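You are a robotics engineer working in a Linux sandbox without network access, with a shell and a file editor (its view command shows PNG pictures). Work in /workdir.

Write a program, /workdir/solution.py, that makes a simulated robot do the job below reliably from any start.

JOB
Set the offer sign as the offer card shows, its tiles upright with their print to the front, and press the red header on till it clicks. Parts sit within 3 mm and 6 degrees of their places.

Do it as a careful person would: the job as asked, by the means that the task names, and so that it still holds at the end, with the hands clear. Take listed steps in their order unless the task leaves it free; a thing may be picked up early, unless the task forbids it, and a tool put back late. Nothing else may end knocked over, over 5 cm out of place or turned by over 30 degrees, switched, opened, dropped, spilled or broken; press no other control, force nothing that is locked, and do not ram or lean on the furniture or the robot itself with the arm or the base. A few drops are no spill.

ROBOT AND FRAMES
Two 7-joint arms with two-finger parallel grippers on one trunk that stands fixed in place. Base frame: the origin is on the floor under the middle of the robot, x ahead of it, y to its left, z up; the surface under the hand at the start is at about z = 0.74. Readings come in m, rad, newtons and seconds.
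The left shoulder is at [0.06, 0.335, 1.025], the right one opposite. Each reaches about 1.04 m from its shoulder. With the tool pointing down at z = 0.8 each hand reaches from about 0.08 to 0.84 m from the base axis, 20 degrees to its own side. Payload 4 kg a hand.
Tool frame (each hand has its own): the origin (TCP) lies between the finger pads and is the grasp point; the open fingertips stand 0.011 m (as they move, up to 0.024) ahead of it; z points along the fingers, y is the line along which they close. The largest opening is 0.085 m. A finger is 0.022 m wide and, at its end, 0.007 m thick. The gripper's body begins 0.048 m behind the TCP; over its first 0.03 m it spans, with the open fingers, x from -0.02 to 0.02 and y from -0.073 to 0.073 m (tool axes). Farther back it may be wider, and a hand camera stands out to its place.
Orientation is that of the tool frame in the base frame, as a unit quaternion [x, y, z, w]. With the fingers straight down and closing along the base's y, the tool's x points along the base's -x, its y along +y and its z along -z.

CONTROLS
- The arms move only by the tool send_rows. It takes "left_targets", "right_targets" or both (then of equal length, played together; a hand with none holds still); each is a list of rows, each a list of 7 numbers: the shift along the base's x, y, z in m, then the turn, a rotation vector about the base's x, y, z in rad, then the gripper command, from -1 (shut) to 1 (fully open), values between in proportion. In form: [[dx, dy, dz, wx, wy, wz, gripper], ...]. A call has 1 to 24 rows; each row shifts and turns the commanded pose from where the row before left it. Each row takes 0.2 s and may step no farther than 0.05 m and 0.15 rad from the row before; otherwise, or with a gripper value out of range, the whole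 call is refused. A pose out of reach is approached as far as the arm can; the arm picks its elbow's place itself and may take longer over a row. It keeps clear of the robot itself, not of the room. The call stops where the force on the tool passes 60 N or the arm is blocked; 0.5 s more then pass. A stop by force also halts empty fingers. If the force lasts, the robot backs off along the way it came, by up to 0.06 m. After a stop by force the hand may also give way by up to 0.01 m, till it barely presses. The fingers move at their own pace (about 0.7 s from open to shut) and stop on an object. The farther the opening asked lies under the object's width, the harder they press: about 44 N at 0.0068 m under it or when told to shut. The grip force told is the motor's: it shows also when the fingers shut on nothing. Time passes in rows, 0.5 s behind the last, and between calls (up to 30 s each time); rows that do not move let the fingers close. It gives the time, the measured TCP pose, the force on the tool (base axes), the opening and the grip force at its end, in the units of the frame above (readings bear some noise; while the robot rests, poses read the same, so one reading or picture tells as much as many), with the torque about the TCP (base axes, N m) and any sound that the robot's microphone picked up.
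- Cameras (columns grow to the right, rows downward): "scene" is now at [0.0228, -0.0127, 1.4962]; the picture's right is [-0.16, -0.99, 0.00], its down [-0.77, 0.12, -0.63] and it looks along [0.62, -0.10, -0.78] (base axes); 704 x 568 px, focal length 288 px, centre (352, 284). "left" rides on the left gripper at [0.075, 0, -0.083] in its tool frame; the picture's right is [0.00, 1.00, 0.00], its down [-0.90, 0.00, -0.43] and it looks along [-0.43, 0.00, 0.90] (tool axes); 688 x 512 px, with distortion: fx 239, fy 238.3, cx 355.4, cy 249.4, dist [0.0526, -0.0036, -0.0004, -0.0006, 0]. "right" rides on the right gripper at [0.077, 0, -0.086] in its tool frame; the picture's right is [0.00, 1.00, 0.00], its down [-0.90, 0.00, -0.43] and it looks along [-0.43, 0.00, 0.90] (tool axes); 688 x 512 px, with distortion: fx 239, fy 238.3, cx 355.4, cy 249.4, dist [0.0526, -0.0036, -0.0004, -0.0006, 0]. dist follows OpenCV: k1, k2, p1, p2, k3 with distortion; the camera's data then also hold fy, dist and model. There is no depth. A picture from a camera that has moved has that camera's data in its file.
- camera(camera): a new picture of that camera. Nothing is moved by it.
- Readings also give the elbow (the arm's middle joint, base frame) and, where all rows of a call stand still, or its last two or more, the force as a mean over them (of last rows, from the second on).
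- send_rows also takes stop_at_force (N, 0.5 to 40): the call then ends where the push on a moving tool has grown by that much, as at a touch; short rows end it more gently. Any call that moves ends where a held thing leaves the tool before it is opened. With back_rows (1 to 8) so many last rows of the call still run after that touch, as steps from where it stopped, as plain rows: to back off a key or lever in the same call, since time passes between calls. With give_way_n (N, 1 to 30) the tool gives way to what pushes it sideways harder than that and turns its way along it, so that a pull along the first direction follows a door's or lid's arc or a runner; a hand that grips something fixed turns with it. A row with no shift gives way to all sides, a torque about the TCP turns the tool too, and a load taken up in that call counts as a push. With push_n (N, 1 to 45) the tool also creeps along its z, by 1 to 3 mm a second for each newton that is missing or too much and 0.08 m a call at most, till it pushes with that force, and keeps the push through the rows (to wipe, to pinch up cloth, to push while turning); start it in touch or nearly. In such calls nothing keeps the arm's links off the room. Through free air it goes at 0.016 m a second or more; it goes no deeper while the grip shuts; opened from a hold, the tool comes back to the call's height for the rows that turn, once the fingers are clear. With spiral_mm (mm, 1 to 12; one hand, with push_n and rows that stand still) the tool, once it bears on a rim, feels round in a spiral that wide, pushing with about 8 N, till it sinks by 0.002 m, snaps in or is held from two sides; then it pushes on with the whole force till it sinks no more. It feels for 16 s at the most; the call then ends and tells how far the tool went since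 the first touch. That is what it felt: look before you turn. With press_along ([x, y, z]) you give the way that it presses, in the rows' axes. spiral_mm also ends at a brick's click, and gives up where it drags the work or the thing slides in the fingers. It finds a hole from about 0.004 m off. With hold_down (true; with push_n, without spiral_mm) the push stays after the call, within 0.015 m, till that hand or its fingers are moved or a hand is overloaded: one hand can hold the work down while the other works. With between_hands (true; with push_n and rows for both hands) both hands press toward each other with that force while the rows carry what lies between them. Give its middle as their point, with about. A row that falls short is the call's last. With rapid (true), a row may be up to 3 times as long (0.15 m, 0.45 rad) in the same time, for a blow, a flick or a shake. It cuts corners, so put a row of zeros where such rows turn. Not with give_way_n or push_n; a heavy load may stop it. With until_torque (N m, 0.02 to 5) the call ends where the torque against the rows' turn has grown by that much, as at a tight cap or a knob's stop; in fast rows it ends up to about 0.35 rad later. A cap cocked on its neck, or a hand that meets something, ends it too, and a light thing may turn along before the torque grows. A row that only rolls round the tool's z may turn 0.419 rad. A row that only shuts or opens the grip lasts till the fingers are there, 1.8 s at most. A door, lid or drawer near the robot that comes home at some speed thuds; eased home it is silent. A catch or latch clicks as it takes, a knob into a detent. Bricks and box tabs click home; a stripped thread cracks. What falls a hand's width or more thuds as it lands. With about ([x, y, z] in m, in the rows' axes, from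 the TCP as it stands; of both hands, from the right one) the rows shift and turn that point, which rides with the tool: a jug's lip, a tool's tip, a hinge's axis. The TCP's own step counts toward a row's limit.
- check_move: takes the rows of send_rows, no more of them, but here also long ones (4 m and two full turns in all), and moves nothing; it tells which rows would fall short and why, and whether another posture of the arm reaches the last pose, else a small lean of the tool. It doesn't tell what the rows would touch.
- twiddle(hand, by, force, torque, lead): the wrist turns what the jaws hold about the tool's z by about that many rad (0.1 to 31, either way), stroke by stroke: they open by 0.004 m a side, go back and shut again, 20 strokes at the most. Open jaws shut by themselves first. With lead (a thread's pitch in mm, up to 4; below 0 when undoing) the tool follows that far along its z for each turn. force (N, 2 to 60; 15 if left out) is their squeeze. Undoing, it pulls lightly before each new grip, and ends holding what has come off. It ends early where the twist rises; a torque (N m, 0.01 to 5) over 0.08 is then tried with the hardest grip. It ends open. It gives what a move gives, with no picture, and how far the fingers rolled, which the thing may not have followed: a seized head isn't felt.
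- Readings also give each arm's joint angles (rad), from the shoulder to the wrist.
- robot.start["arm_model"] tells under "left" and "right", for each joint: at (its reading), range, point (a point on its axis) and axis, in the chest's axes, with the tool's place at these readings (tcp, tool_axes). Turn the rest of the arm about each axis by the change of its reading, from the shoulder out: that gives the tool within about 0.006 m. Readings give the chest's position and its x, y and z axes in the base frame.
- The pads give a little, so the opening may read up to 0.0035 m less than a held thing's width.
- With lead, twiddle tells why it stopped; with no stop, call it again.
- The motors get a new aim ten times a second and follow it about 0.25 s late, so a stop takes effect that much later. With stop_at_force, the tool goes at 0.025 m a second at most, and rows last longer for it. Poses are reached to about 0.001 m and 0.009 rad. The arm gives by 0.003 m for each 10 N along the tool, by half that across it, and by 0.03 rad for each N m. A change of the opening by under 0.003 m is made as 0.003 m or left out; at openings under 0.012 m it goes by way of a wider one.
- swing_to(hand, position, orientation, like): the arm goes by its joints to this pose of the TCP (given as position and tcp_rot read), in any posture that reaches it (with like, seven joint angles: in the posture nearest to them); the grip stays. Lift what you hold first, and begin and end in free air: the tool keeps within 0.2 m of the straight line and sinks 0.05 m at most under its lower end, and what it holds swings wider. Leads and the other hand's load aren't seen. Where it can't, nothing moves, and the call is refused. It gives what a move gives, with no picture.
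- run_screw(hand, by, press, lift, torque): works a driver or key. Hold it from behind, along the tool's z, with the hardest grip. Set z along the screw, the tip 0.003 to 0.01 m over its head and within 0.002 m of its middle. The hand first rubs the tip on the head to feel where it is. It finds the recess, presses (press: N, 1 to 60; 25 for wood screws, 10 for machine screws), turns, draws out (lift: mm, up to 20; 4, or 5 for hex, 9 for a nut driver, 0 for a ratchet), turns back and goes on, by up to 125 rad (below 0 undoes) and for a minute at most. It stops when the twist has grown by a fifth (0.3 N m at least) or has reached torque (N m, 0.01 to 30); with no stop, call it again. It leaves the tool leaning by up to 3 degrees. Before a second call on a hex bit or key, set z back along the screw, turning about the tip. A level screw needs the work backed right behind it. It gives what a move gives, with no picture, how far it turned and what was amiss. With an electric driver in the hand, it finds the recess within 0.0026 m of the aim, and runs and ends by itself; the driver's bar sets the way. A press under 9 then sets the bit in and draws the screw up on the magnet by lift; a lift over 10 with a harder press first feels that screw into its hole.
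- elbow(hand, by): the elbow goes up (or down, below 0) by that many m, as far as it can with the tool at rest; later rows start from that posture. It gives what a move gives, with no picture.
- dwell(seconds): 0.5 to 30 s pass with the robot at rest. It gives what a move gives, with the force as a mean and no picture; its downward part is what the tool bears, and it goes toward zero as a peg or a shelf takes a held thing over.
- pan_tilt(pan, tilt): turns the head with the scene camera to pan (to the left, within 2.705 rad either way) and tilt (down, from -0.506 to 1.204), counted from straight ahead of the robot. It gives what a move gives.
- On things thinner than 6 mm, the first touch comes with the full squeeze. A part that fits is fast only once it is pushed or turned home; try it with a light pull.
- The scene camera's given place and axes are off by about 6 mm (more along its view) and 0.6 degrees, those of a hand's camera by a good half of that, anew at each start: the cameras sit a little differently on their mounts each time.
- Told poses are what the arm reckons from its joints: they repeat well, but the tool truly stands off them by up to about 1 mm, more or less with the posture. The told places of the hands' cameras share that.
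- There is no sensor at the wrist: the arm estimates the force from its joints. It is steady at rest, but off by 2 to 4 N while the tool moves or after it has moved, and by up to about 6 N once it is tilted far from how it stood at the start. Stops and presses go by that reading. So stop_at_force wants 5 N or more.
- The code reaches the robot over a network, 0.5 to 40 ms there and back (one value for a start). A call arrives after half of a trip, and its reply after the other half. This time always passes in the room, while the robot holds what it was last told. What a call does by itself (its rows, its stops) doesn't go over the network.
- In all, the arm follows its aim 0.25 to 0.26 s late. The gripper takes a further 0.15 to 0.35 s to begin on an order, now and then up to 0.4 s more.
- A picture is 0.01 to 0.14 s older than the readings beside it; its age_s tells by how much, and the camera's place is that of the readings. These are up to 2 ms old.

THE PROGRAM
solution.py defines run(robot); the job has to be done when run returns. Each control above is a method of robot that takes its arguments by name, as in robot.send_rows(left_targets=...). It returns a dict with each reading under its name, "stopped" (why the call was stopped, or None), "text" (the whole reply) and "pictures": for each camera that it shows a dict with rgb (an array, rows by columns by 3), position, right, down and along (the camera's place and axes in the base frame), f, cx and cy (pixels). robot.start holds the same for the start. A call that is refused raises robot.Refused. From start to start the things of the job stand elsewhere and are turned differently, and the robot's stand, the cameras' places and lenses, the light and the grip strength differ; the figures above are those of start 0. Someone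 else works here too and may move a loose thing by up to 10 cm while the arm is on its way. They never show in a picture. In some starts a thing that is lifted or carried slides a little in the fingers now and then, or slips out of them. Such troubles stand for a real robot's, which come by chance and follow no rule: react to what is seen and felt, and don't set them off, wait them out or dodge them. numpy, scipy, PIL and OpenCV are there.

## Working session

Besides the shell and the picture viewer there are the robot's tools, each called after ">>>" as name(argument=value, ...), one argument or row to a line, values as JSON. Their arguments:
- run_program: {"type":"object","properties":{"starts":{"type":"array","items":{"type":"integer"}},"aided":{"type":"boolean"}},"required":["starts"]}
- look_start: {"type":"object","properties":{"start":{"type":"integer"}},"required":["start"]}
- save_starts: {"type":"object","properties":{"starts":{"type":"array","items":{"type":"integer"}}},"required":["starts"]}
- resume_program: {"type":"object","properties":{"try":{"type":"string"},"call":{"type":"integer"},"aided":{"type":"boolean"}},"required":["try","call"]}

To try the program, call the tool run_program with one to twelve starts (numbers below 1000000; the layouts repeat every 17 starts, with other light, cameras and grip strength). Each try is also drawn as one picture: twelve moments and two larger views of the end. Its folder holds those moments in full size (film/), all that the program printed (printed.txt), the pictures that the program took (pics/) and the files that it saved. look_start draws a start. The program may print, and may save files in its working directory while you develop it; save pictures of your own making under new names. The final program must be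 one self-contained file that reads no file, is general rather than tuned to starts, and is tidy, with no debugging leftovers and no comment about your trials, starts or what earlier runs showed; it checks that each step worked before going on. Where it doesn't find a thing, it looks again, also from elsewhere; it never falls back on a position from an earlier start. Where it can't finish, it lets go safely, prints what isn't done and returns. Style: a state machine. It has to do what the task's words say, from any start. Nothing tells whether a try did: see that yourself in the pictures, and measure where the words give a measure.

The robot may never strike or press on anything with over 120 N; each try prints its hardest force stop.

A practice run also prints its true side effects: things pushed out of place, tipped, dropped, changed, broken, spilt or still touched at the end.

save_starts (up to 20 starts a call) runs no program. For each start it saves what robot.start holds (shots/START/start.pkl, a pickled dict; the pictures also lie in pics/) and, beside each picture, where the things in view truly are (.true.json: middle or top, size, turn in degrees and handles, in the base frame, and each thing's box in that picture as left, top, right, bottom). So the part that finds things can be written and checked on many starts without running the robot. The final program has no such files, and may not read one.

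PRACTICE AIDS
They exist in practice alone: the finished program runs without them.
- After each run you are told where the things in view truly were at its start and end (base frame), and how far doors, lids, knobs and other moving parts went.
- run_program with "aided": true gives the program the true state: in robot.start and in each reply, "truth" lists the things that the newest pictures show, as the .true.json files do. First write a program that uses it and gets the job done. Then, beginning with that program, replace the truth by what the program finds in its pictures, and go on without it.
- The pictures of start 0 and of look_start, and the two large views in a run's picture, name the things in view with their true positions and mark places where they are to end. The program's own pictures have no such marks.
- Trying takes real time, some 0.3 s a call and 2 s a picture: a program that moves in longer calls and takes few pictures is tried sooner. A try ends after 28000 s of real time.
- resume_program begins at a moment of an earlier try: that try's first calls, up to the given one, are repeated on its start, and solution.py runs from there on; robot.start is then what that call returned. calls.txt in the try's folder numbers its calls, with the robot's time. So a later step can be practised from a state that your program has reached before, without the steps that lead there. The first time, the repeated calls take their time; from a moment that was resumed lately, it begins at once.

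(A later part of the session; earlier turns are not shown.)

View /workdir/pics/a.png

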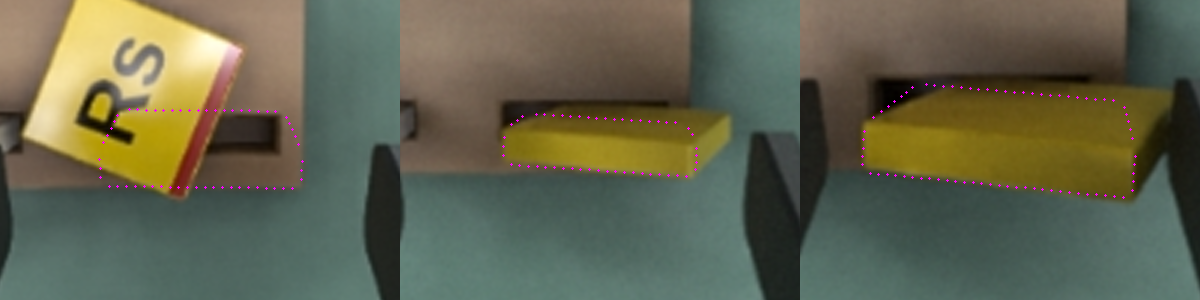

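```bash
cd /workdir && wc -l src/*.py && cat src/p1.py
```

```text
  305 src/p1.py
  275 src/p2.py
  250 src/p3.py
  682 src/p4.py
 1512 total
"""Sets the offer sign as the offer card shows and presses the red header on.

A pose is a 4 x 4 matrix in the base frame. A thing's own x points from its front to its back, its y to the
left as one faces its front, and its z up.
"""
import collections
import contextlib
import copy
import functools
import itertools
import math

import cv2
import numpy as np
from scipy import ndimage
from scipy.optimize import linear_sum_assignment, linprog
from scipy.spatial.transform import Rotation

TABLE = 0.74
HANDS = ("left", "right")
SIDES, OTHER = {"left": 1, "right": -1}, {"left": "right", "right": "left"}
QUARTERS = np.arange(4) * math.pi / 2


# ---------------------------------------------------------------- poses

def placed(position, rotation=np.eye(3)):
    pose = np.eye(4)
    pose[:3, :3], pose[:3, 3] = rotation, position
    return pose


def shift(x=0.0, y=0.0, z=0.0):
    return placed((x, y, z))


def turn(axis, angle):
    i, j = {"x": (1, 2), "y": (2, 0), "z": (0, 1)}[axis]
    pose = np.eye(4)
    pose[i, i] = pose[j, j] = math.cos(angle)
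    pose[j, i], pose[i, j] = math.sin(angle), -math.sin(angle)
    return pose


def stepped(steps):
    """The pose or poses of (shift, rotation vector)."""
    steps = np.asarray(steps, float)
    poses = np.zeros(steps.shape[:-1] + (4, 4))
    poses[..., :3, :3] = Rotation.from_rotvec(steps[..., 3:]).as_matrix()
    poses[..., :3, 3], poses[..., 3, 3] = steps[..., :3], 1
    return poses


def apply(pose, points):
    return points @ np.swapaxes(pose[..., :3, :3], -1, -2) + pose[..., None, :3, 3]


def raised(pose, by):
    return shift(z=by) @ pose


def heading(pose):
    return math.atan2(-pose[0, 1], pose[1, 1])


def apart(one, other):
    """The distance and the angle between two poses."""
    return (np.linalg.norm(one[:3, 3] - other[:3, 3]),
            Rotation.from_matrix(one[:3, :3].T @ other[:3, :3]).magnitude())


def grid(*axes):
    return np.stack(np.meshgrid(*axes, indexing="ij"), -1).reshape(-1, len(axes)).astype(float)


def unit(vectors):
    return vectors / np.maximum(np.linalg.norm(vectors, axis=-1, keepdims=True), 1e-12)


def ramp(value, low, high):
    return np.clip((value - low) / (high - low), 0, 1)


inv = np.linalg.inv


# ---------------------------------------------------------------- pictures

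class View:
    """A picture, its camera's pose, and how much each pixel looks like each of the job's materials."""

    def __init__(self, picture, pose, blocked=()):
        self.picture, self.pose = picture, pose
        self.image = picture["rgb"].astype(np.float32)
        self.free = np.pad(np.ones_like(self.image[4:-4, 4:-4, 0]), 4)
        self.block(blocked)
        logs = np.log(cv2.GaussianBlur(self.image, (0, 0), 0.6) + 8)
        tone = np.dstack([logs[..., 0] - logs[..., 1], logs[..., 1] - logs[..., 2], logs.mean(2)])
        spots = self.project(grid(np.arange(0.3, 0.95, 0.02), np.arange(-0.6, 0.45, 0.02), [TABLE]))
        table = self.read(tone, spots[self.sees(spots)])
        red, yellow, light = np.moveaxis(tone - np.median(table[table[:, 0] <= np.median(table[:, 0])], 0), 2, 0)
        plain = ramp(red, 0.08, 0.2) * ramp(red, 0.8, 0.6) * ramp(light, -0.9, -0.55)
        self.like = {
            "dark": ramp(light, -0.1, -0.7) * ramp(red, 0.8, 0.55) * ramp(yellow, 0.6, 0.3),
            "black": ramp(light, -0.3, -1.1) * ramp(red, 0.9, 0.7),
            "red": ramp(red, 0.5, 0.85),
            "wood": plain * ramp(yellow, 0.0, 0.12),
            "white": plain * ramp(yellow, 0.14, 0.02) * ramp(light, -0.7, -0.35),
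            "yellow": ramp(yellow, 0.4, 0.7) * ramp(red, 1.0, 0.8),
        }
        glaring = plain * ramp(red - 0.25 * yellow, 0.34, 0.29)
        self.like["tile"] = (np.max([self.like["white"], self.like["yellow"], glaring], 0)
                             * ramp(light + 0.5 * yellow, -0.25, -0.05))

    @staticmethod
    def told(picture):
        """Where the robot says that the picture's camera is."""
        axes = np.column_stack([picture["right"], picture["down"], picture["along"]])
        return placed(picture["position"], Rotation.from_matrix(axes).as_matrix())

    @staticmethod
    def read(layer, pixels):
        """A layer's values at pixels, which come as a list or as a table."""
        shape = pixels.shape[:-1] + layer.shape[2:]
        if not pixels.size:
            return np.zeros(shape)
        table = np.clip(pixels, -9, 9999).reshape(len(pixels), -1, 2).astype(np.float32)
        return cv2.remap(layer, table, None, cv2.INTER_LINEAR, borderMode=cv2.BORDER_REPLICATE).reshape(shape)

    def block(self, bodies):
        """Leaves out the parts of the picture that bodies, each given by its corners, take up."""
        for corners in bodies:
            hull = cv2.convexHull(np.clip(self.project(corners), -3000, 3000).astype(np.int32))
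            cv2.fillConvexPoly(self.free, hull, 0)

    def unblocked(self):
        """The same view with no part of it taken as hidden by the gripper."""
        view = copy.copy(self)
        view.free = np.pad(np.ones_like(self.free)[4:-4, 4:-4], 4)
        return view

    def project(self, points):
        seen = (points - self.pose[:3, 3]) @ self.pose[:3, :3]
        depth = np.maximum(seen[..., 2], 1e-3)
        x, y = seen[..., 0] / depth, seen[..., 1] / depth
        k1, k2, p1, p2, k3 = self.picture.get("dist", [0] * 5)
        r = np.minimum(x * x + y * y, 6)
        gain = 1 + r * (k1 + r * (k2 + r * k3))
        x, y = x * gain + 2 * p1 * x * y + p2 * (r + 2 * x * x), y * gain + p1 * (r + 2 * y * y) + 2 * p2 * x * y
        lens = self.picture
        return np.stack([lens["f"] * x + lens["cx"], lens.get("fy", lens["f"]) * y + lens["cy"]], -1)

    def rays(self, pixels):
        """The directions, in the base frame, in which pixels look."""
        lens = self.picture
        matrix = np.array([[lens["f"], 0, lens["cx"]], [0, lens.get("fy", lens["f"]), lens["cy"]], [0, 0, 1]])
        flat = cv2.undistortPoints(np.reshape(pixels, (-1, 1, 2)).astype(float), matrix,
                                   np.array(lens.get("dist", [0] * 5), float))[:, 0]
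        return np.column_stack([flat, np.ones(len(flat))]) @ self.pose[:3, :3].T

    def sees(self, pixels):
        return self.read(self.free, pixels) > 0.99

    def ending(self, material, inner, outer):
        """How clearly a material ends between inner and outer pixels; "any" is whatever isn't black."""
        if material != "any":
            return self.read(self.like[material], inner) - self.read(self.like[material], outer)
        jump = np.linalg.norm(self.read(self.image, inner) - self.read(self.image, outer), axis=-1)
        return np.sqrt(ramp(jump, 5, 120)) * ramp(self.read(self.like["black"], inner), 1.0, 0.6)

    def edges(self, pixels, normals, material, reach):
        """For each pixel, how far along its normal the material ends, and how clearly."""
        offsets = np.arange(-reach - 2, reach + 2.01, 0.25)
        lines = pixels[:, None] + offsets[:, None] * normals[:, None]
        aside = normals[:, None, ::-1] * [-1, 1]
        colour = np.mean([self.read(self.image, lines + k * aside) for k in (-1, 0, 1)], 0)
        slope = np.linalg.norm(ndimage.gaussian_filter1d(colour, 2.5, axis=1, order=1), axis=2)
        ends = ramp(self.ending(material, lines[:, :-16], lines[:, 16:]), 0.05, 0.4)
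        before, here, after = slope[:, 7:-9], slope[:, 8:-8], slope[:, 9:-7]
        clear = (here >= before) * (here > after) * ramp(here, 0.3, 1.5) * ends
        offsets = offsets[8:-8]
        best = np.argmax(clear * np.sqrt(here) * np.exp(-(offsets / reach) ** 2), 1)
        pick = np.arange(len(pixels)), best
        between = (before - after)[pick] / np.minimum((before - 2 * here + after)[pick], -1e-6)
        return offsets[best] + 0.125 * np.clip(between, -1, 1), clear[pick]


# ---------------------------------------------------------------- shapes, and fitting them to pictures

class Outline:
    """Edges that stand out against the background from wherever they are seen, the material to their right."""

    def __init__(self, edges):
        self.edges = np.array(edges, float)

    def samples(self, view, pose):
        """Points along the outline and the way it runs there, in the shape's own axes."""
        ends = view.project(apply(pose, self.edges.reshape(-1, 3))).reshape(-1, 2, 2)
        counts = np.clip(np.linalg.norm(ends[:, 1] - ends[:, 0], axis=1) / 3, 0, 40).astype(int)
        shares = np.concatenate([(np.arange(count) + 1) / (count + 1) for count in counts])
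        first, last = np.repeat(self.edges, counts, 0).transpose(1, 0, 2)
        return first + shares[:, None] * (last - first), unit(last - first)


class Solid(Outline):
    """Boxes, each given by its spans along x, y and z."""

    def __init__(self, *boxes):
        self.boxes = np.sort(np.array(boxes, float), 2)
        self.corners = np.array([grid(*box) for box in self.boxes])
        pairs = [(a, a + bit) for a in range(8) for bit in (1, 2, 4) if not a & bit]
        super().__init__(self.corners[:, pairs].reshape(-1, 2, 3))
        self.points = np.linspace(self.edges[:, 0], self.edges[:, 1], 9).reshape(-1, 3)
        self.size = np.ptp(self.points, axis=0)

    def distance(self, points):
        """About how far the nearest of some points is from the boxes; below 0 if it is inside."""
        points = points[:, None]
        return np.maximum(self.boxes[..., 0] - points, points - self.boxes[..., 1]).max(2).min()

    def pierced(self, eye, points):
        way = (points - eye)[:, None, :, None] + 1e-12
        depths = (self.boxes - eye[:, None]) / way
        return (depths.min(3).max(2) < depths.max(3).min(2)).any(1)

    def samples(self, view, pose):
        points, along = super().samples(view, pose)
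        eye = (inv(pose) @ view.pose)[:3, 3]
        aside = 5e-5 * unit(np.cross(along, points - eye))
        left, right = self.pierced(eye, points + aside), self.pierced(eye, points - aside)
        return points[left != right], np.where(left[:, None], -along, along)[left != right]


def traced(view, shape, pose):
    """The seen part of a shape's outline: its points, their pixels and the outward normals there."""
    points, along = shape.samples(view, pose)
    pixels = view.project(apply(pose, points))
    normals = unit(view.project(apply(pose, points + 1e-4 * along)) - pixels)[:, ::-1] * [1, -1]
    seen = view.sees(pixels)
    return points[seen], pixels[seen], normals[seen]


def probes(view, shape, pose, margin):
    """Pairs of points that lie so many pixels inside and outside a shape's outline."""
    points, along = shape.samples(view, pose)
    sight = points - (inv(pose) @ view.pose)[:3, 3]
    aside = unit(np.cross(along, sight)) * np.linalg.norm(sight, axis=1, keepdims=True) * margin / view.picture["f"]
    return np.array([points - aside, points + aside])[:, ::max(1, len(points) // 70)]


def contrast(view, material, pairs, poses):
    """For each pose, how much more the inner probes look like the material than the outer ones."""
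    scores = []
    for some in np.array_split(poses, 1 + len(poses) // 2000):
        inner, outer = (view.project(apply(some, points)) for points in pairs)
        seen = view.sees(inner) & view.sees(outer)
        scores.append((view.ending(material, inner, outer) * seen).sum(1) / np.maximum(seen.sum(1), 0.7 * pairs.shape[1]))
    return np.concatenate(scores)


def hunt(view, shape, material, pose, spread, margins=(6, 4, 2.5, 1.5), trials=2500):
    """The pose, within about the given spread along and about the shape's axes, at which it stands out best."""
    chance, spread = np.random.default_rng(0), np.array(spread, float)
    steps = chance.uniform(-1, 1, (trials, 6)) * spread
    best = np.zeros(6)
    for margin in margins:
        pairs = probes(view, shape, pose @ stepped(best), margin)
        if not pairs.size:
            break
        steps = steps[np.argsort(-contrast(view, material, pairs, pose @ stepped(steps)))[:20]]
        best = steps[0]
        scatter = 0.5 * steps.std(0) + 0.02 * spread
        steps = np.vstack([steps, (steps + chance.normal(size=(trials // 70, 20, 6)) * scatter).reshape(-1, 6)])
        steps = np.clip(steps, -spread, spread)
    return pose @ stepped(best)


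def fit(views, shape, material, pose, slack, start=None, reaches=(4, 2.5, 1.5)):
    """Moves a shape, expected within the slack of a pose, onto its outline in pictures.

    Gives the pose and the share of the outline that was found there."""
    slack, change = np.array(slack, float) + 1e-7, inv(pose) @ (pose if start is None else start)
    step = np.r_[change[:3, 3], Rotation.from_matrix(change[:3, :3]).as_rotvec()] / slack
    for reach in reaches:
        marks = []
        for view in views:
            points, pixels, normals = traced(view, shape, pose @ stepped(step * slack))
            if len(points) >= 12:
                offsets, weights = view.edges(pixels, normals, material, reach)
                marks.append((view, points, pixels + offsets[:, None] * normals, normals, weights))
        if not marks:
            return pose, 0.0
        weights = np.concatenate([mark[4] for mark in marks])

        def misses(step):
            trial = pose @ stepped(step * slack)
            return np.concatenate([((view.project(apply(trial, points)) - found) * normals).sum(1)
                                   for view, points, found, normals, _ in marks])

        for _ in range(6):
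            miss = misses(step)
            slopes = np.array([misses(step + 0.01 * axis) - miss for axis in np.eye(6)]) / 0.01
            trust = 2 * weights / (1 + (3 * miss / reach) ** 2)
            step = step - np.linalg.solve(slopes * trust @ slopes.T + np.eye(6), slopes @ (trust * miss) + step)
    return pose @ stepped(step * slack), float(np.mean((weights > 0.2) & (np.abs(misses(step)) < 1)))
```

```bash
cd /workdir && cat src/p2.py
```

```text
# ---------------------------------------------------------------- the things of the job

TILE_SIZE = np.array([0.008, 0.044, 0.046])
HEADER_SIZE = np.array([0.026, 0.220, 0.038])
HEADER_SKIRT = 0.008
FRAME_TOP, FRAME_SILL, FRAME_PITCH, PLATE = 0.1745, 0.022, 0.0511, 0.0063
ROWS, COLUMNS = 3, 4

TILE = Solid([(-0.004, 0.004), (-0.0216, 0.0216), (-0.023, 0.023)])
TILE_FACE = Solid([(-0.004, -0.0035), (-0.0215, 0.0215), (-0.0215, 0.0215)])
STANDING_TILE = Solid([(-0.004, 0.004), (-0.0216, 0.0216), (-0.0135, 0.023)])
HEADER = Solid(np.outer(HEADER_SIZE, (-0.5, 0.5)))
STAND = Solid([(-0.0995, 0.0995), (-0.0995, 0.0995), (0, 0.016)])
STAND_SLOTS = [shift(x, y, 0.029) for x in (-0.085, 0, 0.085) for y in (0.07, 0, -0.07)]
FRAME = Solid(
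    [(-0.0503, 0.0503), (-0.1198, 0.1198), (0, PLATE)],
    [(0.0047, 0.0089), (-0.1056, 0.1056), (0, FRAME_TOP)],
    *([(-0.0083, 0.0089), (side * 0.1012, side * 0.1056), (0, FRAME_TOP)] for side in (-1, 1)),
    *([(-0.0083, -0.0054), (side * 0.0955, side * 0.1056), (0, FRAME_TOP)] for side in (-1, 1)),
    *([(-0.0083, 0.0089), (y - 0.0018, y + 0.0018), (0, FRAME_TOP)] for y in (-FRAME_PITCH, 0, FRAME_PITCH)),
    *([(-0.0083, -0.0054), (y - 0.0072, y + 0.0072), (0, FRAME_TOP)] for y in (-FRAME_PITCH, 0, FRAME_PITCH)))


def on_table(x, y, angle=0.0):
    return shift(x, y, TABLE) @ turn("z", angle)


def righted(pose):
    """A pose turned about its y by so many quarters that its z points up."""
    return max((pose @ turn("y", angle) for angle in QUARTERS), key=lambda turned: turned[2, 2])


def levelled(pose):
    """The nearest pose that rests squarely on a level surface."""
    return shift(*pose[:3, 3]) @ turn("z", heading(pose)) @ inv(righted(pose)) @ pose


def half_height(pose, shape):
    return np.abs(levelled(pose)[2, :3]) @ shape.size / 2


def in_own_axes(pose, spread):
    """A spread along and about two level axes and the upright one, in the axes of a thing that may lie on its side."""
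    return (np.reshape(spread, (2, 3)) @ np.abs(inv(righted(pose)) @ pose)[:3, :3]).ravel()


def place_in_frame(row, column):
    """The middle of a tile in the frame's axes; row 0 is the bottom one, column 0 the left one."""
    return shift(-0.0007, ((COLUMNS - 1) / 2 - column) * FRAME_PITCH, FRAME_SILL + (row + 0.5) * TILE_SIZE[2])


def sweep(view, shape, material, middle, spread, count=1):
    """The places on the table, within a spread (x, y, turn) of a middle, where a shape stands out best."""
    spans = [np.arange(-reach, reach + step / 2, step) for reach, step in zip(spread, (0.015, 0.015, 0.13))]
    poses = stepped(grid(spans[0] + middle[0, 3], spans[1] + middle[1, 3], [TABLE], [0], [0], spans[2] + heading(middle)))
    margin = 0.013 * view.picture["f"] / np.linalg.norm(view.pose[:3, 3] - middle[:3, 3])
    scores = contrast(view, material, probes(view, shape, middle, margin), poses)
    found = []
    while len(found) < count and scores.max() > 0.3:
        best = poses[scores.argmax()]
        found.append(hunt(view, shape, material, best, (0.02, 0.02, 0, 0, 0, 0.13), (margin, margin / 2, 1.5)))
        scores[np.linalg.norm(poses[:, :2, 3] - best[:2, 3], axis=1) < 0.19] = 0
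    return found


def measure(view, shape, material, guess):
    """The exact pose of a thing that rests close to a guess, or None if the picture doesn't show it there."""
    pose, share = fit([view], shape, material, guess, in_own_axes(guess, (0.005, 0.005, 0.0015, 0.005, 0.005, 0.03)))
    return pose if share > 0.45 else None


def find_standing_tile(view, expected):
    """The exact pose of a tile that stands, perhaps crookedly, in its slot about where it is expected; or None."""
    pose, share = fit([view], STANDING_TILE, "any", expected, (0.002, 0.002, 0.0005, 0.003, 0.003, 0.01), reaches=(5, 3, 2, 1.5))
    if share > 0.4:
        return pose
    start = hunt(view, STANDING_TILE, "any", raised(expected, 0.003), (0.002, 0.005, 0.004, 0.3, 0.1, 0.05), (3, 2, 1.5))
    pose, share = fit([view], STANDING_TILE, "any", start, (0.001, 0.001, 0.001, 0.03, 0.02, 0.01), reaches=(2.5, 1.5))
    return levelled(pose) if share > 0.45 else None


def find_held_tile(view, expected):
    """The exact pose of a tile that is held by its side edges and may have slid between the fingers, or None."""
    view = view.unblocked()
    pose, share = fit([view], TILE, "any", expected, (0.0015, 0.0003, 0.001, 0.004, 0.02, 0.004), reaches=(3, 2, 1.5))
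    if share < 0.6:
        start = hunt(view, TILE, "any", expected, (0.012, 0.001, 0.012, 0, 0.3, 0), (2, 1.5, 1.5, 1), 7000)
        pose, share = fit([view], TILE, "any", expected, (0.005, 0.0003, 0.005, 0.004, 0.1, 0.004), start, (2, 1.5))
    return pose if share > 0.5 else None


def find_held(view, shape, material, tool, held):
    """The exact pose of a thing that a tool holds about as known, though it may have slid and turned; or None."""
    across = np.abs(held[1, :3])
    slack, spread = np.r_[0.005 - 0.0035 * across, 0.01 + 0.07 * across], np.r_[0.015 - 0.014 * across, 0.4 * across]
    pose, share = fit([view], shape, material, tool @ held, slack, reaches=(8, 4, 2.5, 1.5))
    if share < 0.7:
        fits = (pose, share), fit([view], shape, material, hunt(view, shape, material, tool @ held, spread), slack)
        pose, share = max(fits, key=lambda found: found[1])
    return pose if share > 0.45 else None


def measure_flat_tile(view, spot, settle):
    """The exact pose of a tile that lies about at a spot, or None; which edge is its bottom is left open."""
    face = hunt(view, TILE_FACE, "tile", spot, (0, 0.012, 0.012, 0.8, 0, 0), (4, 3, 2, 2))
    face = hunt(view, TILE_FACE, "tile", settle(TILE, face), (0, 0.005, 0.005, 0.1, 0, 0), (2, 2, 1.5), 700)
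    fits = [fit([view], TILE, "any", face @ turn("x", angle) @ shift(z=-0.0015),
                (0.001, 0.0015, 0.0015, 0.04, 0.005, 0.005), reaches=(2.5, 1.5)) for angle in QUARTERS]
    pose, share = max(fits, key=lambda found: found[1])
    return pose if share > 0.55 else None


def orient_tile(view, pose):
    """Tells a lying tile's bottom edge by its red line; None if that isn't seen."""
    line = grid([-TILE_SIZE[0] / 2], np.linspace(-0.015, 0.015, 11), (-0.022, -0.021, -0.02))
    turned = pose @ np.array([turn("x", angle) for angle in QUARTERS])
    red, green, _ = view.read(view.image, view.project(apply(turned, line))).mean(1).T + 8
    second, first = np.argsort(red / green)[-2:]
    return turned[first] if red[first] / green[first] > 1.2 * red[second] / green[second] else None


def shows_tile(view, pose, colour):
    """Whether the face of a tile of a colour is to be seen at a pose."""
    face = grid([-TILE_SIZE[0] / 2], np.linspace(-0.013, 0.013, 9), np.linspace(-0.016, 0.016, 9))
    return view.read(view.like[colour], view.project(apply(pose, face))).mean() > 0.3


def measure_header(view, bar, settle):
    """The exact pose of the header, standing or lying, where a red bar is seen; or None."""
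    fits = []
    for roll in QUARTERS[:2]:
        guess = bar @ turn("y", roll)
        for reach in (0.015, 0.008):
            guess = hunt(view, HEADER, "red", settle(HEADER, guess), in_own_axes(guess, (reach, reach, 0, 0, 0, 4 * reach)))
        fits.append(fit([view], HEADER, "red", guess, in_own_axes(guess, (0.005, 0.005, 0.0015, 0.02, 0.02, 0.03))))
    pose, share = max(fits, key=lambda found: found[1])
    return pose if share > 0.45 else None


def orient_header(view, pose):
    """Tells the header's top from its open side by the lettering, which sits nearer the top; None if that isn't seen."""
    facing = unit((inv(pose) @ view.pose)[:3, 3])[0]
    ys, zs = np.arange(-0.08, 0.081, 0.002), np.arange(-0.016, 0.0161, 0.001)
    pixels = view.project(apply(pose, upright_sheet(np.sign(facing) * HEADER_SIZE[0] / 2, ys, zs)))
    colours = view.read(view.image, pixels) + 8
    pale = colours[..., 1] / colours[..., 0]
    ink = np.maximum(0, pale[:, np.abs(ys) < 0.022].mean(1) - pale[:, np.abs(ys) > 0.04].mean(1) - 0.05)
    offset = ink @ zs / (ink.sum() + 1e-6)
    if abs(facing) < 0.35 or ink.max() < 0.08 or abs(offset) < 0.0015 or not view.sees(pixels).all():
        return None
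    return pose if offset > 0 else pose @ turn("y", math.pi)


def patches(view, material, height, middle, reach):
    """The patches of a material as seen from above, were they at that height: (pose, length, width) of each."""
    step = 0.002
    xs, ys = (middle[axis, 3] + np.arange(-reach[axis], reach[axis], step) for axis in (0, 1))
    pixels = view.project(grid(xs, ys, [height]).reshape(len(xs), len(ys), 3))
    mask = (view.read(view.like[material], pixels) > 0.5) & view.sees(pixels)
    labels, count = ndimage.label(ndimage.binary_opening(ndimage.binary_closing(mask, iterations=2), iterations=2))
    found = []
    for label in range(1, count + 1):
        cells = np.argwhere(labels == label)
        if len(cells) > 60:
            centre, sides, angle = cv2.minAreaRect((cells * step + (xs[0], ys[0])).astype(np.float32))
            across = math.radians(angle + 90 * (sides[0] > sides[1]))
            across = (across + math.pi / 2) % math.pi - math.pi / 2
            found.append((shift(*centre, height) @ turn("z", across), max(sides), min(sides)))
    return found


def find_bars(view, middle, reach):
    """Where red bars of the header's size lie, the nearest to the middle first."""
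    bars = [pose for pose, length, width in patches(view, "red", TABLE + 0.02, middle, reach)
            if 0.19 < length < 0.28 and 0.02 < width < 0.075]
    return sorted(bars, key=lambda pose: apart(pose, middle)[0])


# ---------------------------------------------------------------- reading prints

class Print:
    """The colour of a tile's face and the ink on it, at about a pixel to the millimetre."""

    def __init__(self, pixels, colour, inside=True):
        green = pixels[..., 1] + 1
        ink = inside * (1 - green / ndimage.grey_closing(green, 13))
        self.colour, self.inked = colour, ink.max() > 0.25
        self.ink = ramp(ink, 0.2 * ink.max(), 0.85 * ink.max() + 1e-6).astype(np.float32)

    def likeness(self, other):
        """From 0 to 1: how well the two prints cover each other at the best size and shift."""
        if not (self.inked and other.inked) or self.colour != other.colour:
            return 0.0
        field, best = unit(np.pad(other.ink, 18).ravel()).reshape(np.add(other.ink.shape, 36)), 0.0
        for size, stretch in itertools.product(np.arange(0.8, 1.21, 0.05), (0.8, 0.87, 0.94, 1.0, 1.08)):
            ink = cv2.resize(self.ink, None, fx=size * stretch, fy=size)
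            best = max(best, cv2.matchTemplate(field, ink, cv2.TM_CCORR).max() / np.linalg.norm(ink))
        return float(best)


def upright_sheet(x, ys, zs):
    """Points of an upright plane, laid out as the rows and columns of a picture."""
    return grid([x], ys, zs).reshape(len(ys), len(zs), 3).transpose(1, 0, 2)


def read_tile(view, pose):
    face = upright_sheet(-TILE_SIZE[0] / 2, np.arange(0.018, -0.0181, -0.001), np.arange(0.02, -0.0141, -0.001))
    pixels = view.project(apply(pose, face))
    colours = view.read(view.image, pixels)
    colours /= np.percentile(colours, 85, axis=1, keepdims=True) / 200 + 1e-3
    return Print(colours, "yellow" if view.read(view.like["yellow"], pixels).mean() > 0.3 else "white")


def read_stand(view, stand):
    """What each slot of a stand shows, and which slots are filled. The clearest tiles tell where all are in this picture."""
    slots, offsets = [stand @ slot for slot in STAND_SLOTS], []
    for slot, colour in itertools.product(slots, ("white", "yellow")):
        start = hunt(view, STANDING_TILE, colour, slot, (0.01, 0.01, 0, 0, 0, 0.02), (3, 2, 1.5), 500)
        pose, share = fit([view], STANDING_TILE, colour, slot, (0.01, 0.01, 0.0005, 0.005, 0.005, 0.02), start, (2.5, 1.5))
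        if share > 0.4:
            offsets.append(pose[:3, 3] - slot[:3, 3])
    slots = (shift(*np.median(offsets, 0)) if offsets else shift()) @ np.array(slots)
    shares = [fit([view], STANDING_TILE, "any", slot, (0.001, 0.001, 0.0005, 0.003, 0.003, 0.01), reaches=(2, 1.5))[1]
              for slot in slots]
    return [read_tile(view, slot) for slot in slots], np.flatnonzero(np.array(shares) > 0.51)


def read_card(view, middle):
    """The prints of the sign drawn on a card that stands near a point, by (row, column), or None."""
    x, y, z = middle - view.pose[:3, 3]
    facing = shift(*middle) @ turn("z", math.atan2(y, x)) @ turn("y", math.atan2(-z, math.hypot(x, y)))
    pixels = view.project(apply(facing, upright_sheet(0, np.arange(0.4, -0.4, -0.001), np.arange(0.3, -0.3, -0.001))))
    colours, yellow = view.read(view.image, pixels), view.read(view.like["yellow"], pixels)
    green = colours[..., 1] * view.sees(pixels)
    for level in (0.7, 0.8, 0.6):
        labels, _ = ndimage.label(ndimage.binary_opening(green > level * ndimage.maximum_filter(green, 21), iterations=1))
        cells = []
        for label, box in enumerate(ndimage.find_objects(labels), 1):
            mask = labels[box] == label
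            if 22 < min(mask.shape) and max(mask.shape) < 100:
                hull = cv2.convexHull(np.argwhere(mask)[:, ::-1].astype(np.int32))
                inside = cv2.fillConvexPoly(np.zeros(mask.shape, np.uint8), hull, 1) > 0
                if inside.mean() > 0.55 and mask.sum() < 0.97 * inside.sum():
                    cells.append((np.argwhere(inside).mean(0)[::-1] + (box[1].start, box[0].start), box, inside))
        usual = np.median([inside.sum() for _, _, inside in cells] or [0])
        cells = [cell for cell in cells if cell[2].sum() > 0.4 * usual]
        for seed in cells if len(cells) >= ROWS * COLUMNS else ():
            near = sorted(cells, key=lambda cell: np.linalg.norm(cell[0] - seed[0]))[:ROWS * COLUMNS]
            prints = read_cells(near, colours, yellow)
            if prints:
                return prints
    return None


def read_cells(cells, colours, yellow):
    """The prints of bright cells by (row, column), or None unless they stand in the sign's rows and columns."""
    cells = sorted(cells, key=lambda cell: -cell[0][1])
    cells = [cell for row in range(ROWS)
             for cell in sorted(cells[row * COLUMNS:(row + 1) * COLUMNS], key=lambda cell: cell[0][0])]
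    places = list(itertools.product(range(ROWS), range(COLUMNS)))
    lattice, centres = np.array(places, float)[:, ::-1] * (1, -1), np.array([cell[0] for cell in cells])
    warp = cv2.findHomography(lattice, centres)[0]
    if warp is None or np.abs(cv2.perspectiveTransform(lattice[None], warp)[0] - centres).max() > 5:
        return None
    prints = {}
    for place, spot, (_, box, inside) in zip(places, lattice, cells):
        square = grid(np.linspace(-0.5, 0.5, 48), np.linspace(-0.5, 0.5, 48))[:, ::-1] + spot
        pixels = cv2.perspectiveTransform(square[None], warp).reshape(48, 48, 2)
        core = np.zeros(yellow.shape, np.float32)
        core[box] = ndimage.binary_erosion(inside, iterations=3)
        colour = "yellow" if yellow[box][inside].mean() > 0.3 else "white"
        prints[place] = Print(View.read(colours, pixels), colour, View.read(core, pixels) > 0.5)
    return prints
```

```bash
cd /workdir && cat src/p3.py
```

```text
# ---------------------------------------------------------------- the arms

FULL_GAP, FINGER_WIDTH = 0.085, 0.022
CLEAR_HEIGHT = TABLE + 0.25
UPRIGHT = turn("x", math.pi)
SHOULDERS = {"left": np.array([0.06, 0.33, 1.025]), "right": np.array([0.06, -0.33, 1.025])}
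JOINT_SIGNS = {"left": np.array([-1, 1, 1, 1, 1, 1, 1]), "right": np.array([1, 1, -1, 1, -1, 1, -1])}
JOINT_LIMITS = np.array([3.05, 2.2, 3.05, 2.53, 3.05, 2.04, 3.05])
UPPER_ARM, FOREARM, WRIST_TO_TOOL = 0.4208, 0.3144, 0.3095

# The edges of one open finger and half the palm that the hand's camera sees against the room, in tool axes.
FINGER_EDGES = np.array([
    [(12.2, -72.1, -49.2), (12.3, -73.2, -40.2)], [(7.5, -67.8, -33.8), (7.1, -63.1, -31.7)],
    [(7.5, -55.3, -22.3), (7.6, -55.2, -10.5)], [(11.0, -50.3, 7.3), (11.0, -43.9, 8.1)],
    [(9.6, -42.53, 11.15), (-3.4, -42.53, 11.6)], [(-10.95, -42.52, 4.4), (-10.8, -42.44, -28.0)],
    [(9.5, -15.4, -50.0), (9.7, -15.4, -48.5)], [(9.95, -15.2, -47.87), (10.05, -9.0, -47.92)],
    [(9.9, -8.0, -47.8), (9.8, -1.9, -49.4)]]) / 1000
GRIPPER_EDGES = np.vstack([FINGER_EDGES, FINGER_EDGES[:, ::-1] * (1, -1, 1)])


def leaning(tilt):
    """The tool pointing down and by so many degrees ahead, its camera on the far side."""
    return turn("y", -math.radians(tilt)) @ UPRIGHT


def lifted(tool):
    return raised(tool, max(0, CLEAR_HEIGHT - tool[2, 3]))


def withdrawn(tool):
    return shift(min(0, 0.56 - tool[0, 3]), 0, max(0, CLEAR_HEIGHT + 0.06 - tool[2, 3])) @ tool


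def backed_off(hand, tool):
    return shift(y=0.08 * SIDES[hand]) @ tool @ shift(z=-0.08)


def fingertips(gap):
    """How far the fingertips stand ahead of the tool's origin at an opening."""
    return 0.024 - 0.013 * (gap / FULL_GAP) ** 3


def gripper_bulk(gap):
    """The corners, in tool axes, of the palm, the fingers and their links at an opening."""
    half, tips = gap / 2, fingertips(gap)
    parts = [grid((-0.03, 0.012), (-0.04, 0.04), (-0.09, -0.047))]
    for side in (-1, 1):
        joints = [(half, tips - 0.047), (half + 0.01, tips - 0.034), (half + 0.034, tips - 0.042), (0.078, -0.085), (0.002, -0.075)]
        parts.append(np.array([(x, side * y, z) for x in (-0.012, 0.017) for y, z in joints]))
        parts.append(grid((-0.012, 0.012), (side * (half - 0.001), side * (half + 0.014)), (tips - 0.046, tips + 0.002)))
    return parts


@functools.lru_cache
def hand_points(gap):
    """Points, in tool axes, that fill the gripper, its camera and the wrist."""
    parts = gripper_bulk(gap) + [grid((-0.062, 0.1), (-0.025, 0.025), (-0.125, -0.062)),
                                 grid((-0.045, 0.045), (-0.045, 0.045), (-0.2, -0.09))]
    return np.array([one + share * (other - one) for part in parts for one, other in itertools.combinations(part, 2)
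                     for share in np.linspace(0, 1, 6)])


def posture(hand, tools, now, middle):
    """Joint angles at the first of some tool poses from which the arm passes the others at ease, and their cost.

    The elbow is to stay up, the left arm off the wall at its side, and the hand not far beyond the middle of the work."""
    tools = np.reshape(tools, (-1, 4, 4))
    ways = grid(np.radians(np.arange(-48, 49, 8)), (1, -1))
    tools, (swivel, sign) = np.repeat(tools, len(ways), 0), np.tile(ways, (len(tools), 1)).T
    wrist = tools[:, :3, 3] - WRIST_TO_TOOL * tools[:, :3, 2] - SHOULDERS[hand]
    span = np.linalg.norm(wrist, axis=1)
    if span.min() < 0.26 or span.max() > 0.725:
        return None, math.inf
    side = unit(np.cross((0, 0, 1), wrist))
    outward = np.cross(unit(wrist), side).T * np.cos(swivel) + side.T * np.sin(swivel)
    along = (UPPER_ARM ** 2 - FOREARM ** 2 + span ** 2) / (2 * span)
    elbow = (along * unit(wrist).T + np.sqrt(UPPER_ARM ** 2 - along ** 2) * outward).T
    axes, angles = Rotation.identity(), []
    for link in (elbow, wrist - elbow):
        x, y, z = axes.inv().apply(unit(link)).T
        angles += [np.arctan2(y, x), np.arccos(np.clip(z, -1, 1))]
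        axes = axes * Rotation.from_euler("ZY", np.column_stack(angles[-2:]))
    rest = (axes.inv().as_matrix() @ (tools @ turn("z", math.pi))[:, :3, :3]).transpose(1, 2, 0)
    angles += [np.arctan2(sign * rest[1, 2], sign * rest[0, 2]), sign * np.arccos(np.clip(rest[2, 2], -1, 1)),
               np.arctan2(sign * rest[2, 1], -sign * rest[2, 0])]
    joints = JOINT_SIGNS[hand] * np.column_stack(angles)
    costs = (swivel ** 2 + 4 * np.maximum(0, 0.4 - np.abs(joints[:, 5])) + 0.03 * (joints[:, 4] ** 2 + joints[:, 6] ** 2)
             + 10 * np.maximum(0, np.abs(joints) - JOINT_LIMITS + 0.25).sum(1) + 40 * np.maximum(0, span - 0.68)
             + (30 * np.maximum(0, elbow[:, 1] - 0.01) if hand == "left" else 5 * np.maximum(0, -elbow[:, 1] - 0.1)))
    for y in (tools[:, 1, 3] - middle, wrist[:, 1] + SHOULDERS[hand][1] - middle):
        costs += 15 * np.maximum(0, -SIDES[hand] * y - 0.14) + 60 * np.maximum(0, y - 0.44)
    joints = joints.reshape(-1, len(ways), 7)
    jumps = np.abs(np.diff(joints, axis=0)).max(2, initial=0)
    costs = costs.reshape(-1, len(ways)).sum(0) + (0.1 * jumps + 10 * (jumps > math.pi)).sum(0)
    costs += 0.15 * np.abs(joints[0] - now).max(1)
    return joints[0, costs.argmin()], costs.min()


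def tool_axes(hand, joints):
    """The tool's rotation at joint angles."""
    angles = JOINT_SIGNS[hand] * joints + (0, 0, 0, 0, 0, 0, math.pi)
    return functools.reduce(np.matmul, map(turn, "zyzyzyz", angles))[:3, :3]


class Hindered(Exception):
    """An arm didn't get where it was sent, or lost what it held on the way."""


class Arm:
    """One arm with its gripper and camera."""

    def __init__(self, robot, hand):
        self.robot, self.hand, self.reply = robot, hand, robot.start
        self.aim, self.opening, self.width, self.clicked, self.middle = self.tool, FULL_GAP, None, False, 0.0
        self.mount = inv(self.tool) @ View.told(robot.start["pictures"][hand])

    def __getitem__(self, reading):
        return np.array(self.reply[f"{self.hand}_{reading}"])

    @property
    def tool(self):
        return placed(self["position"], Rotation.from_quat(self["tcp_rot"]).as_matrix())

    def posture(self, *tools):
        return posture(self.hand, tools, self["joint angles"], self.middle)

    def effort(self, *tools):
        return self.posture(*tools)[1]

    def note(self, reply):
        self.reply = reply
        self.clicked |= any(sound in str(reply.get("heard", "")) for sound in ("click", "snap"))

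    def calibrate(self, picture):
        """Finds how the camera truly sits from the open gripper's outline in a picture; tells whether it did."""
        view = View(picture, View.told(picture))
        view.pose = np.eye(4)
        outline = Outline(apply(inv(self.mount), GRIPPER_EDGES))
        seen = hunt(view, outline, "black", np.eye(4), (0.008, 0.008, 0.014, 0.004, 0.004, 0.01), (8, 5, 3, 2))
        seen, share = fit([view], outline, "black", np.eye(4), (0.0025, 0.0025, 0.005, 0.004, 0.004, 0.004), seen, (5, 3, 2, 1.5))
        if share > 0.55:
            self.mount = self.mount @ inv(seen)
        return share > 0.55

    def look(self):
        picture = self.robot.camera(camera=self.hand)["pictures"][self.hand]
        return View(picture, self.tool @ self.mount, [apply(self.tool, part) for part in gripper_bulk(self["finger_gap"])])

    def move(self, *goals, pace=0.04, rest=0, opening=None, **options):
        """Goes straight through poses, by so much a row; tells whether nothing stopped it."""
        self.opening = self.opening if opening is None else opening
        grip, rows = 2 * self.opening / FULL_GAP - 1, []
        for goal in goals:
            way = np.r_[goal[:3, 3] - self.aim[:3, 3], Rotation.from_matrix(goal[:3, :3] @ self.aim[:3, :3].T).as_rotvec()]
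            count = max(1, math.ceil(np.linalg.norm(way[:3]) / pace), math.ceil(np.linalg.norm(way[3:]) / 0.11))
            rows += [(way / count).tolist() + [grip]] * count
            self.aim = goal
        rows += [[0.0] * 6 + [grip]] * rest
        for first in range(0, len(rows), 24):
            self.note(self.robot.send_rows(**{f"{self.hand}_targets": rows[first:first + 24]}, **options))
            if self.reply["stopped"]:
                break
        if self.reply["stopped"] or apart(self.aim, self.tool)[0] > 0.006:
            self.aim = self.tool
            return False
        return True

    def go(self, *goals, **options):
        """A move through free air, which nothing should stop."""
        if not self.move(*goals, **options):
            raise Hindered(self.reply["stopped"] or "a pose is out of reach")

    def push(self, depth):
        """Aims lower by a depth, even if the tool can't follow."""
        row = [0, 0, -depth, 0, 0, 0, 2 * self.opening / FULL_GAP - 1]
        self.note(self.robot.send_rows(**{f"{self.hand}_targets": [row]}))
        self.aim = self.tool if self.reply["stopped"] else raised(self.aim, -depth)

    def grip(self, opening):
        self.move(opening=opening, rest=1)

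    def take(self, width):
        """Shuts the fingers on a thing of a width and tells whether they have it; if not, they open again."""
        self.width = width
        self.grip(0)
        if not self.holds():
            self.release()
        return self.holds()

    def holds(self):
        return self.width is not None and abs(self["finger_gap"] - self.width) < 0.004

    def release(self, room=0.02):
        self.grip(self.width + room)
        self.width = None

    def swing(self, tool, joints, splits=3):
        """Goes by the joints to a pose, in halves where the robot finds no way at one go."""
        try:
            self.note(self.robot.swing_to(hand=self.hand, position=tool[:3, 3].tolist(), like=joints.tolist(),
                                          orientation=Rotation.from_matrix(tool[:3, :3]).as_quat().tolist()))
        except self.robot.Refused:
            if not splits:
                raise Hindered("the arm finds no way") from None
            between = (self["joint angles"] + joints) / 2
            self.swing(placed((self.aim + tool)[:3, 3] / 2, tool_axes(self.hand, between)), between, splits - 1)
            self.swing(tool, joints, splits - 1)
            return
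        self.aim = self.tool if self.reply["stopped"] else tool
        if self.reply["stopped"]:
            raise Hindered(self.reply["stopped"])

    def travel(self, goal, *onward):
        """Goes up, across and down to a pose, in a posture that suits the onward poses.

        As a wide swing of the joints strays from the straight line, it is made high up and near the robot."""
        here, there = lifted(self.aim), lifted(goal)
        joints = self.posture(there, goal, *onward)[0]
        if joints is None or np.abs(joints - self["joint angles"]).max() > 1.5:
            here, there = withdrawn(here), withdrawn(there)
            joints = self.posture(there, goal, *onward)[0]
        if joints is None:
            raise Hindered("a pose is out of reach")
        if apart(self.aim, here)[0] > 0.005:
            self.go(lifted(self.aim), here)
        self.swing(there, joints)
        self.go(lifted(goal), goal)

    def carry(self, goal, *onward):
        """Goes up, across and down to a pose, in straight lines unless the tool has to turn far."""
        if apart(self.aim, goal)[1] > 0.75:
            self.travel(goal, *onward)
        else:
            self.go(lifted(self.aim), lifted(goal), goal)

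    def vantage(self, eye, points):
        """The handiest tool pose that has the camera at an eye point and points in view, clear of the fingers."""
        ahead, best = points.mean(0) - eye, (math.inf, None)
        for tilt, spin in itertools.product(range(0, 61, 10), range(0, 360, 45)):
            tool = turn("z", math.atan2(ahead[1], ahead[0])) @ leaning(tilt) @ turn("z", math.radians(spin))
            tool[:3, 3] = eye - (tool @ self.mount)[:3, 3]
            seen = apply(inv(tool @ self.mount), points)
            right, down = (seen[:, :2] / np.maximum(seen[:, 2:], 1e-3)).T
            hidden = max(0, np.abs(right).max() - 1.2, down.max() - 0.08, -down.min() - 0.9)
            if hidden < 0.3:
                cost = 20 * hidden + self.effort(lifted(tool), tool)
                best = min(best, (cost, tool), key=lambda choice: choice[0])
        return best[1]
```

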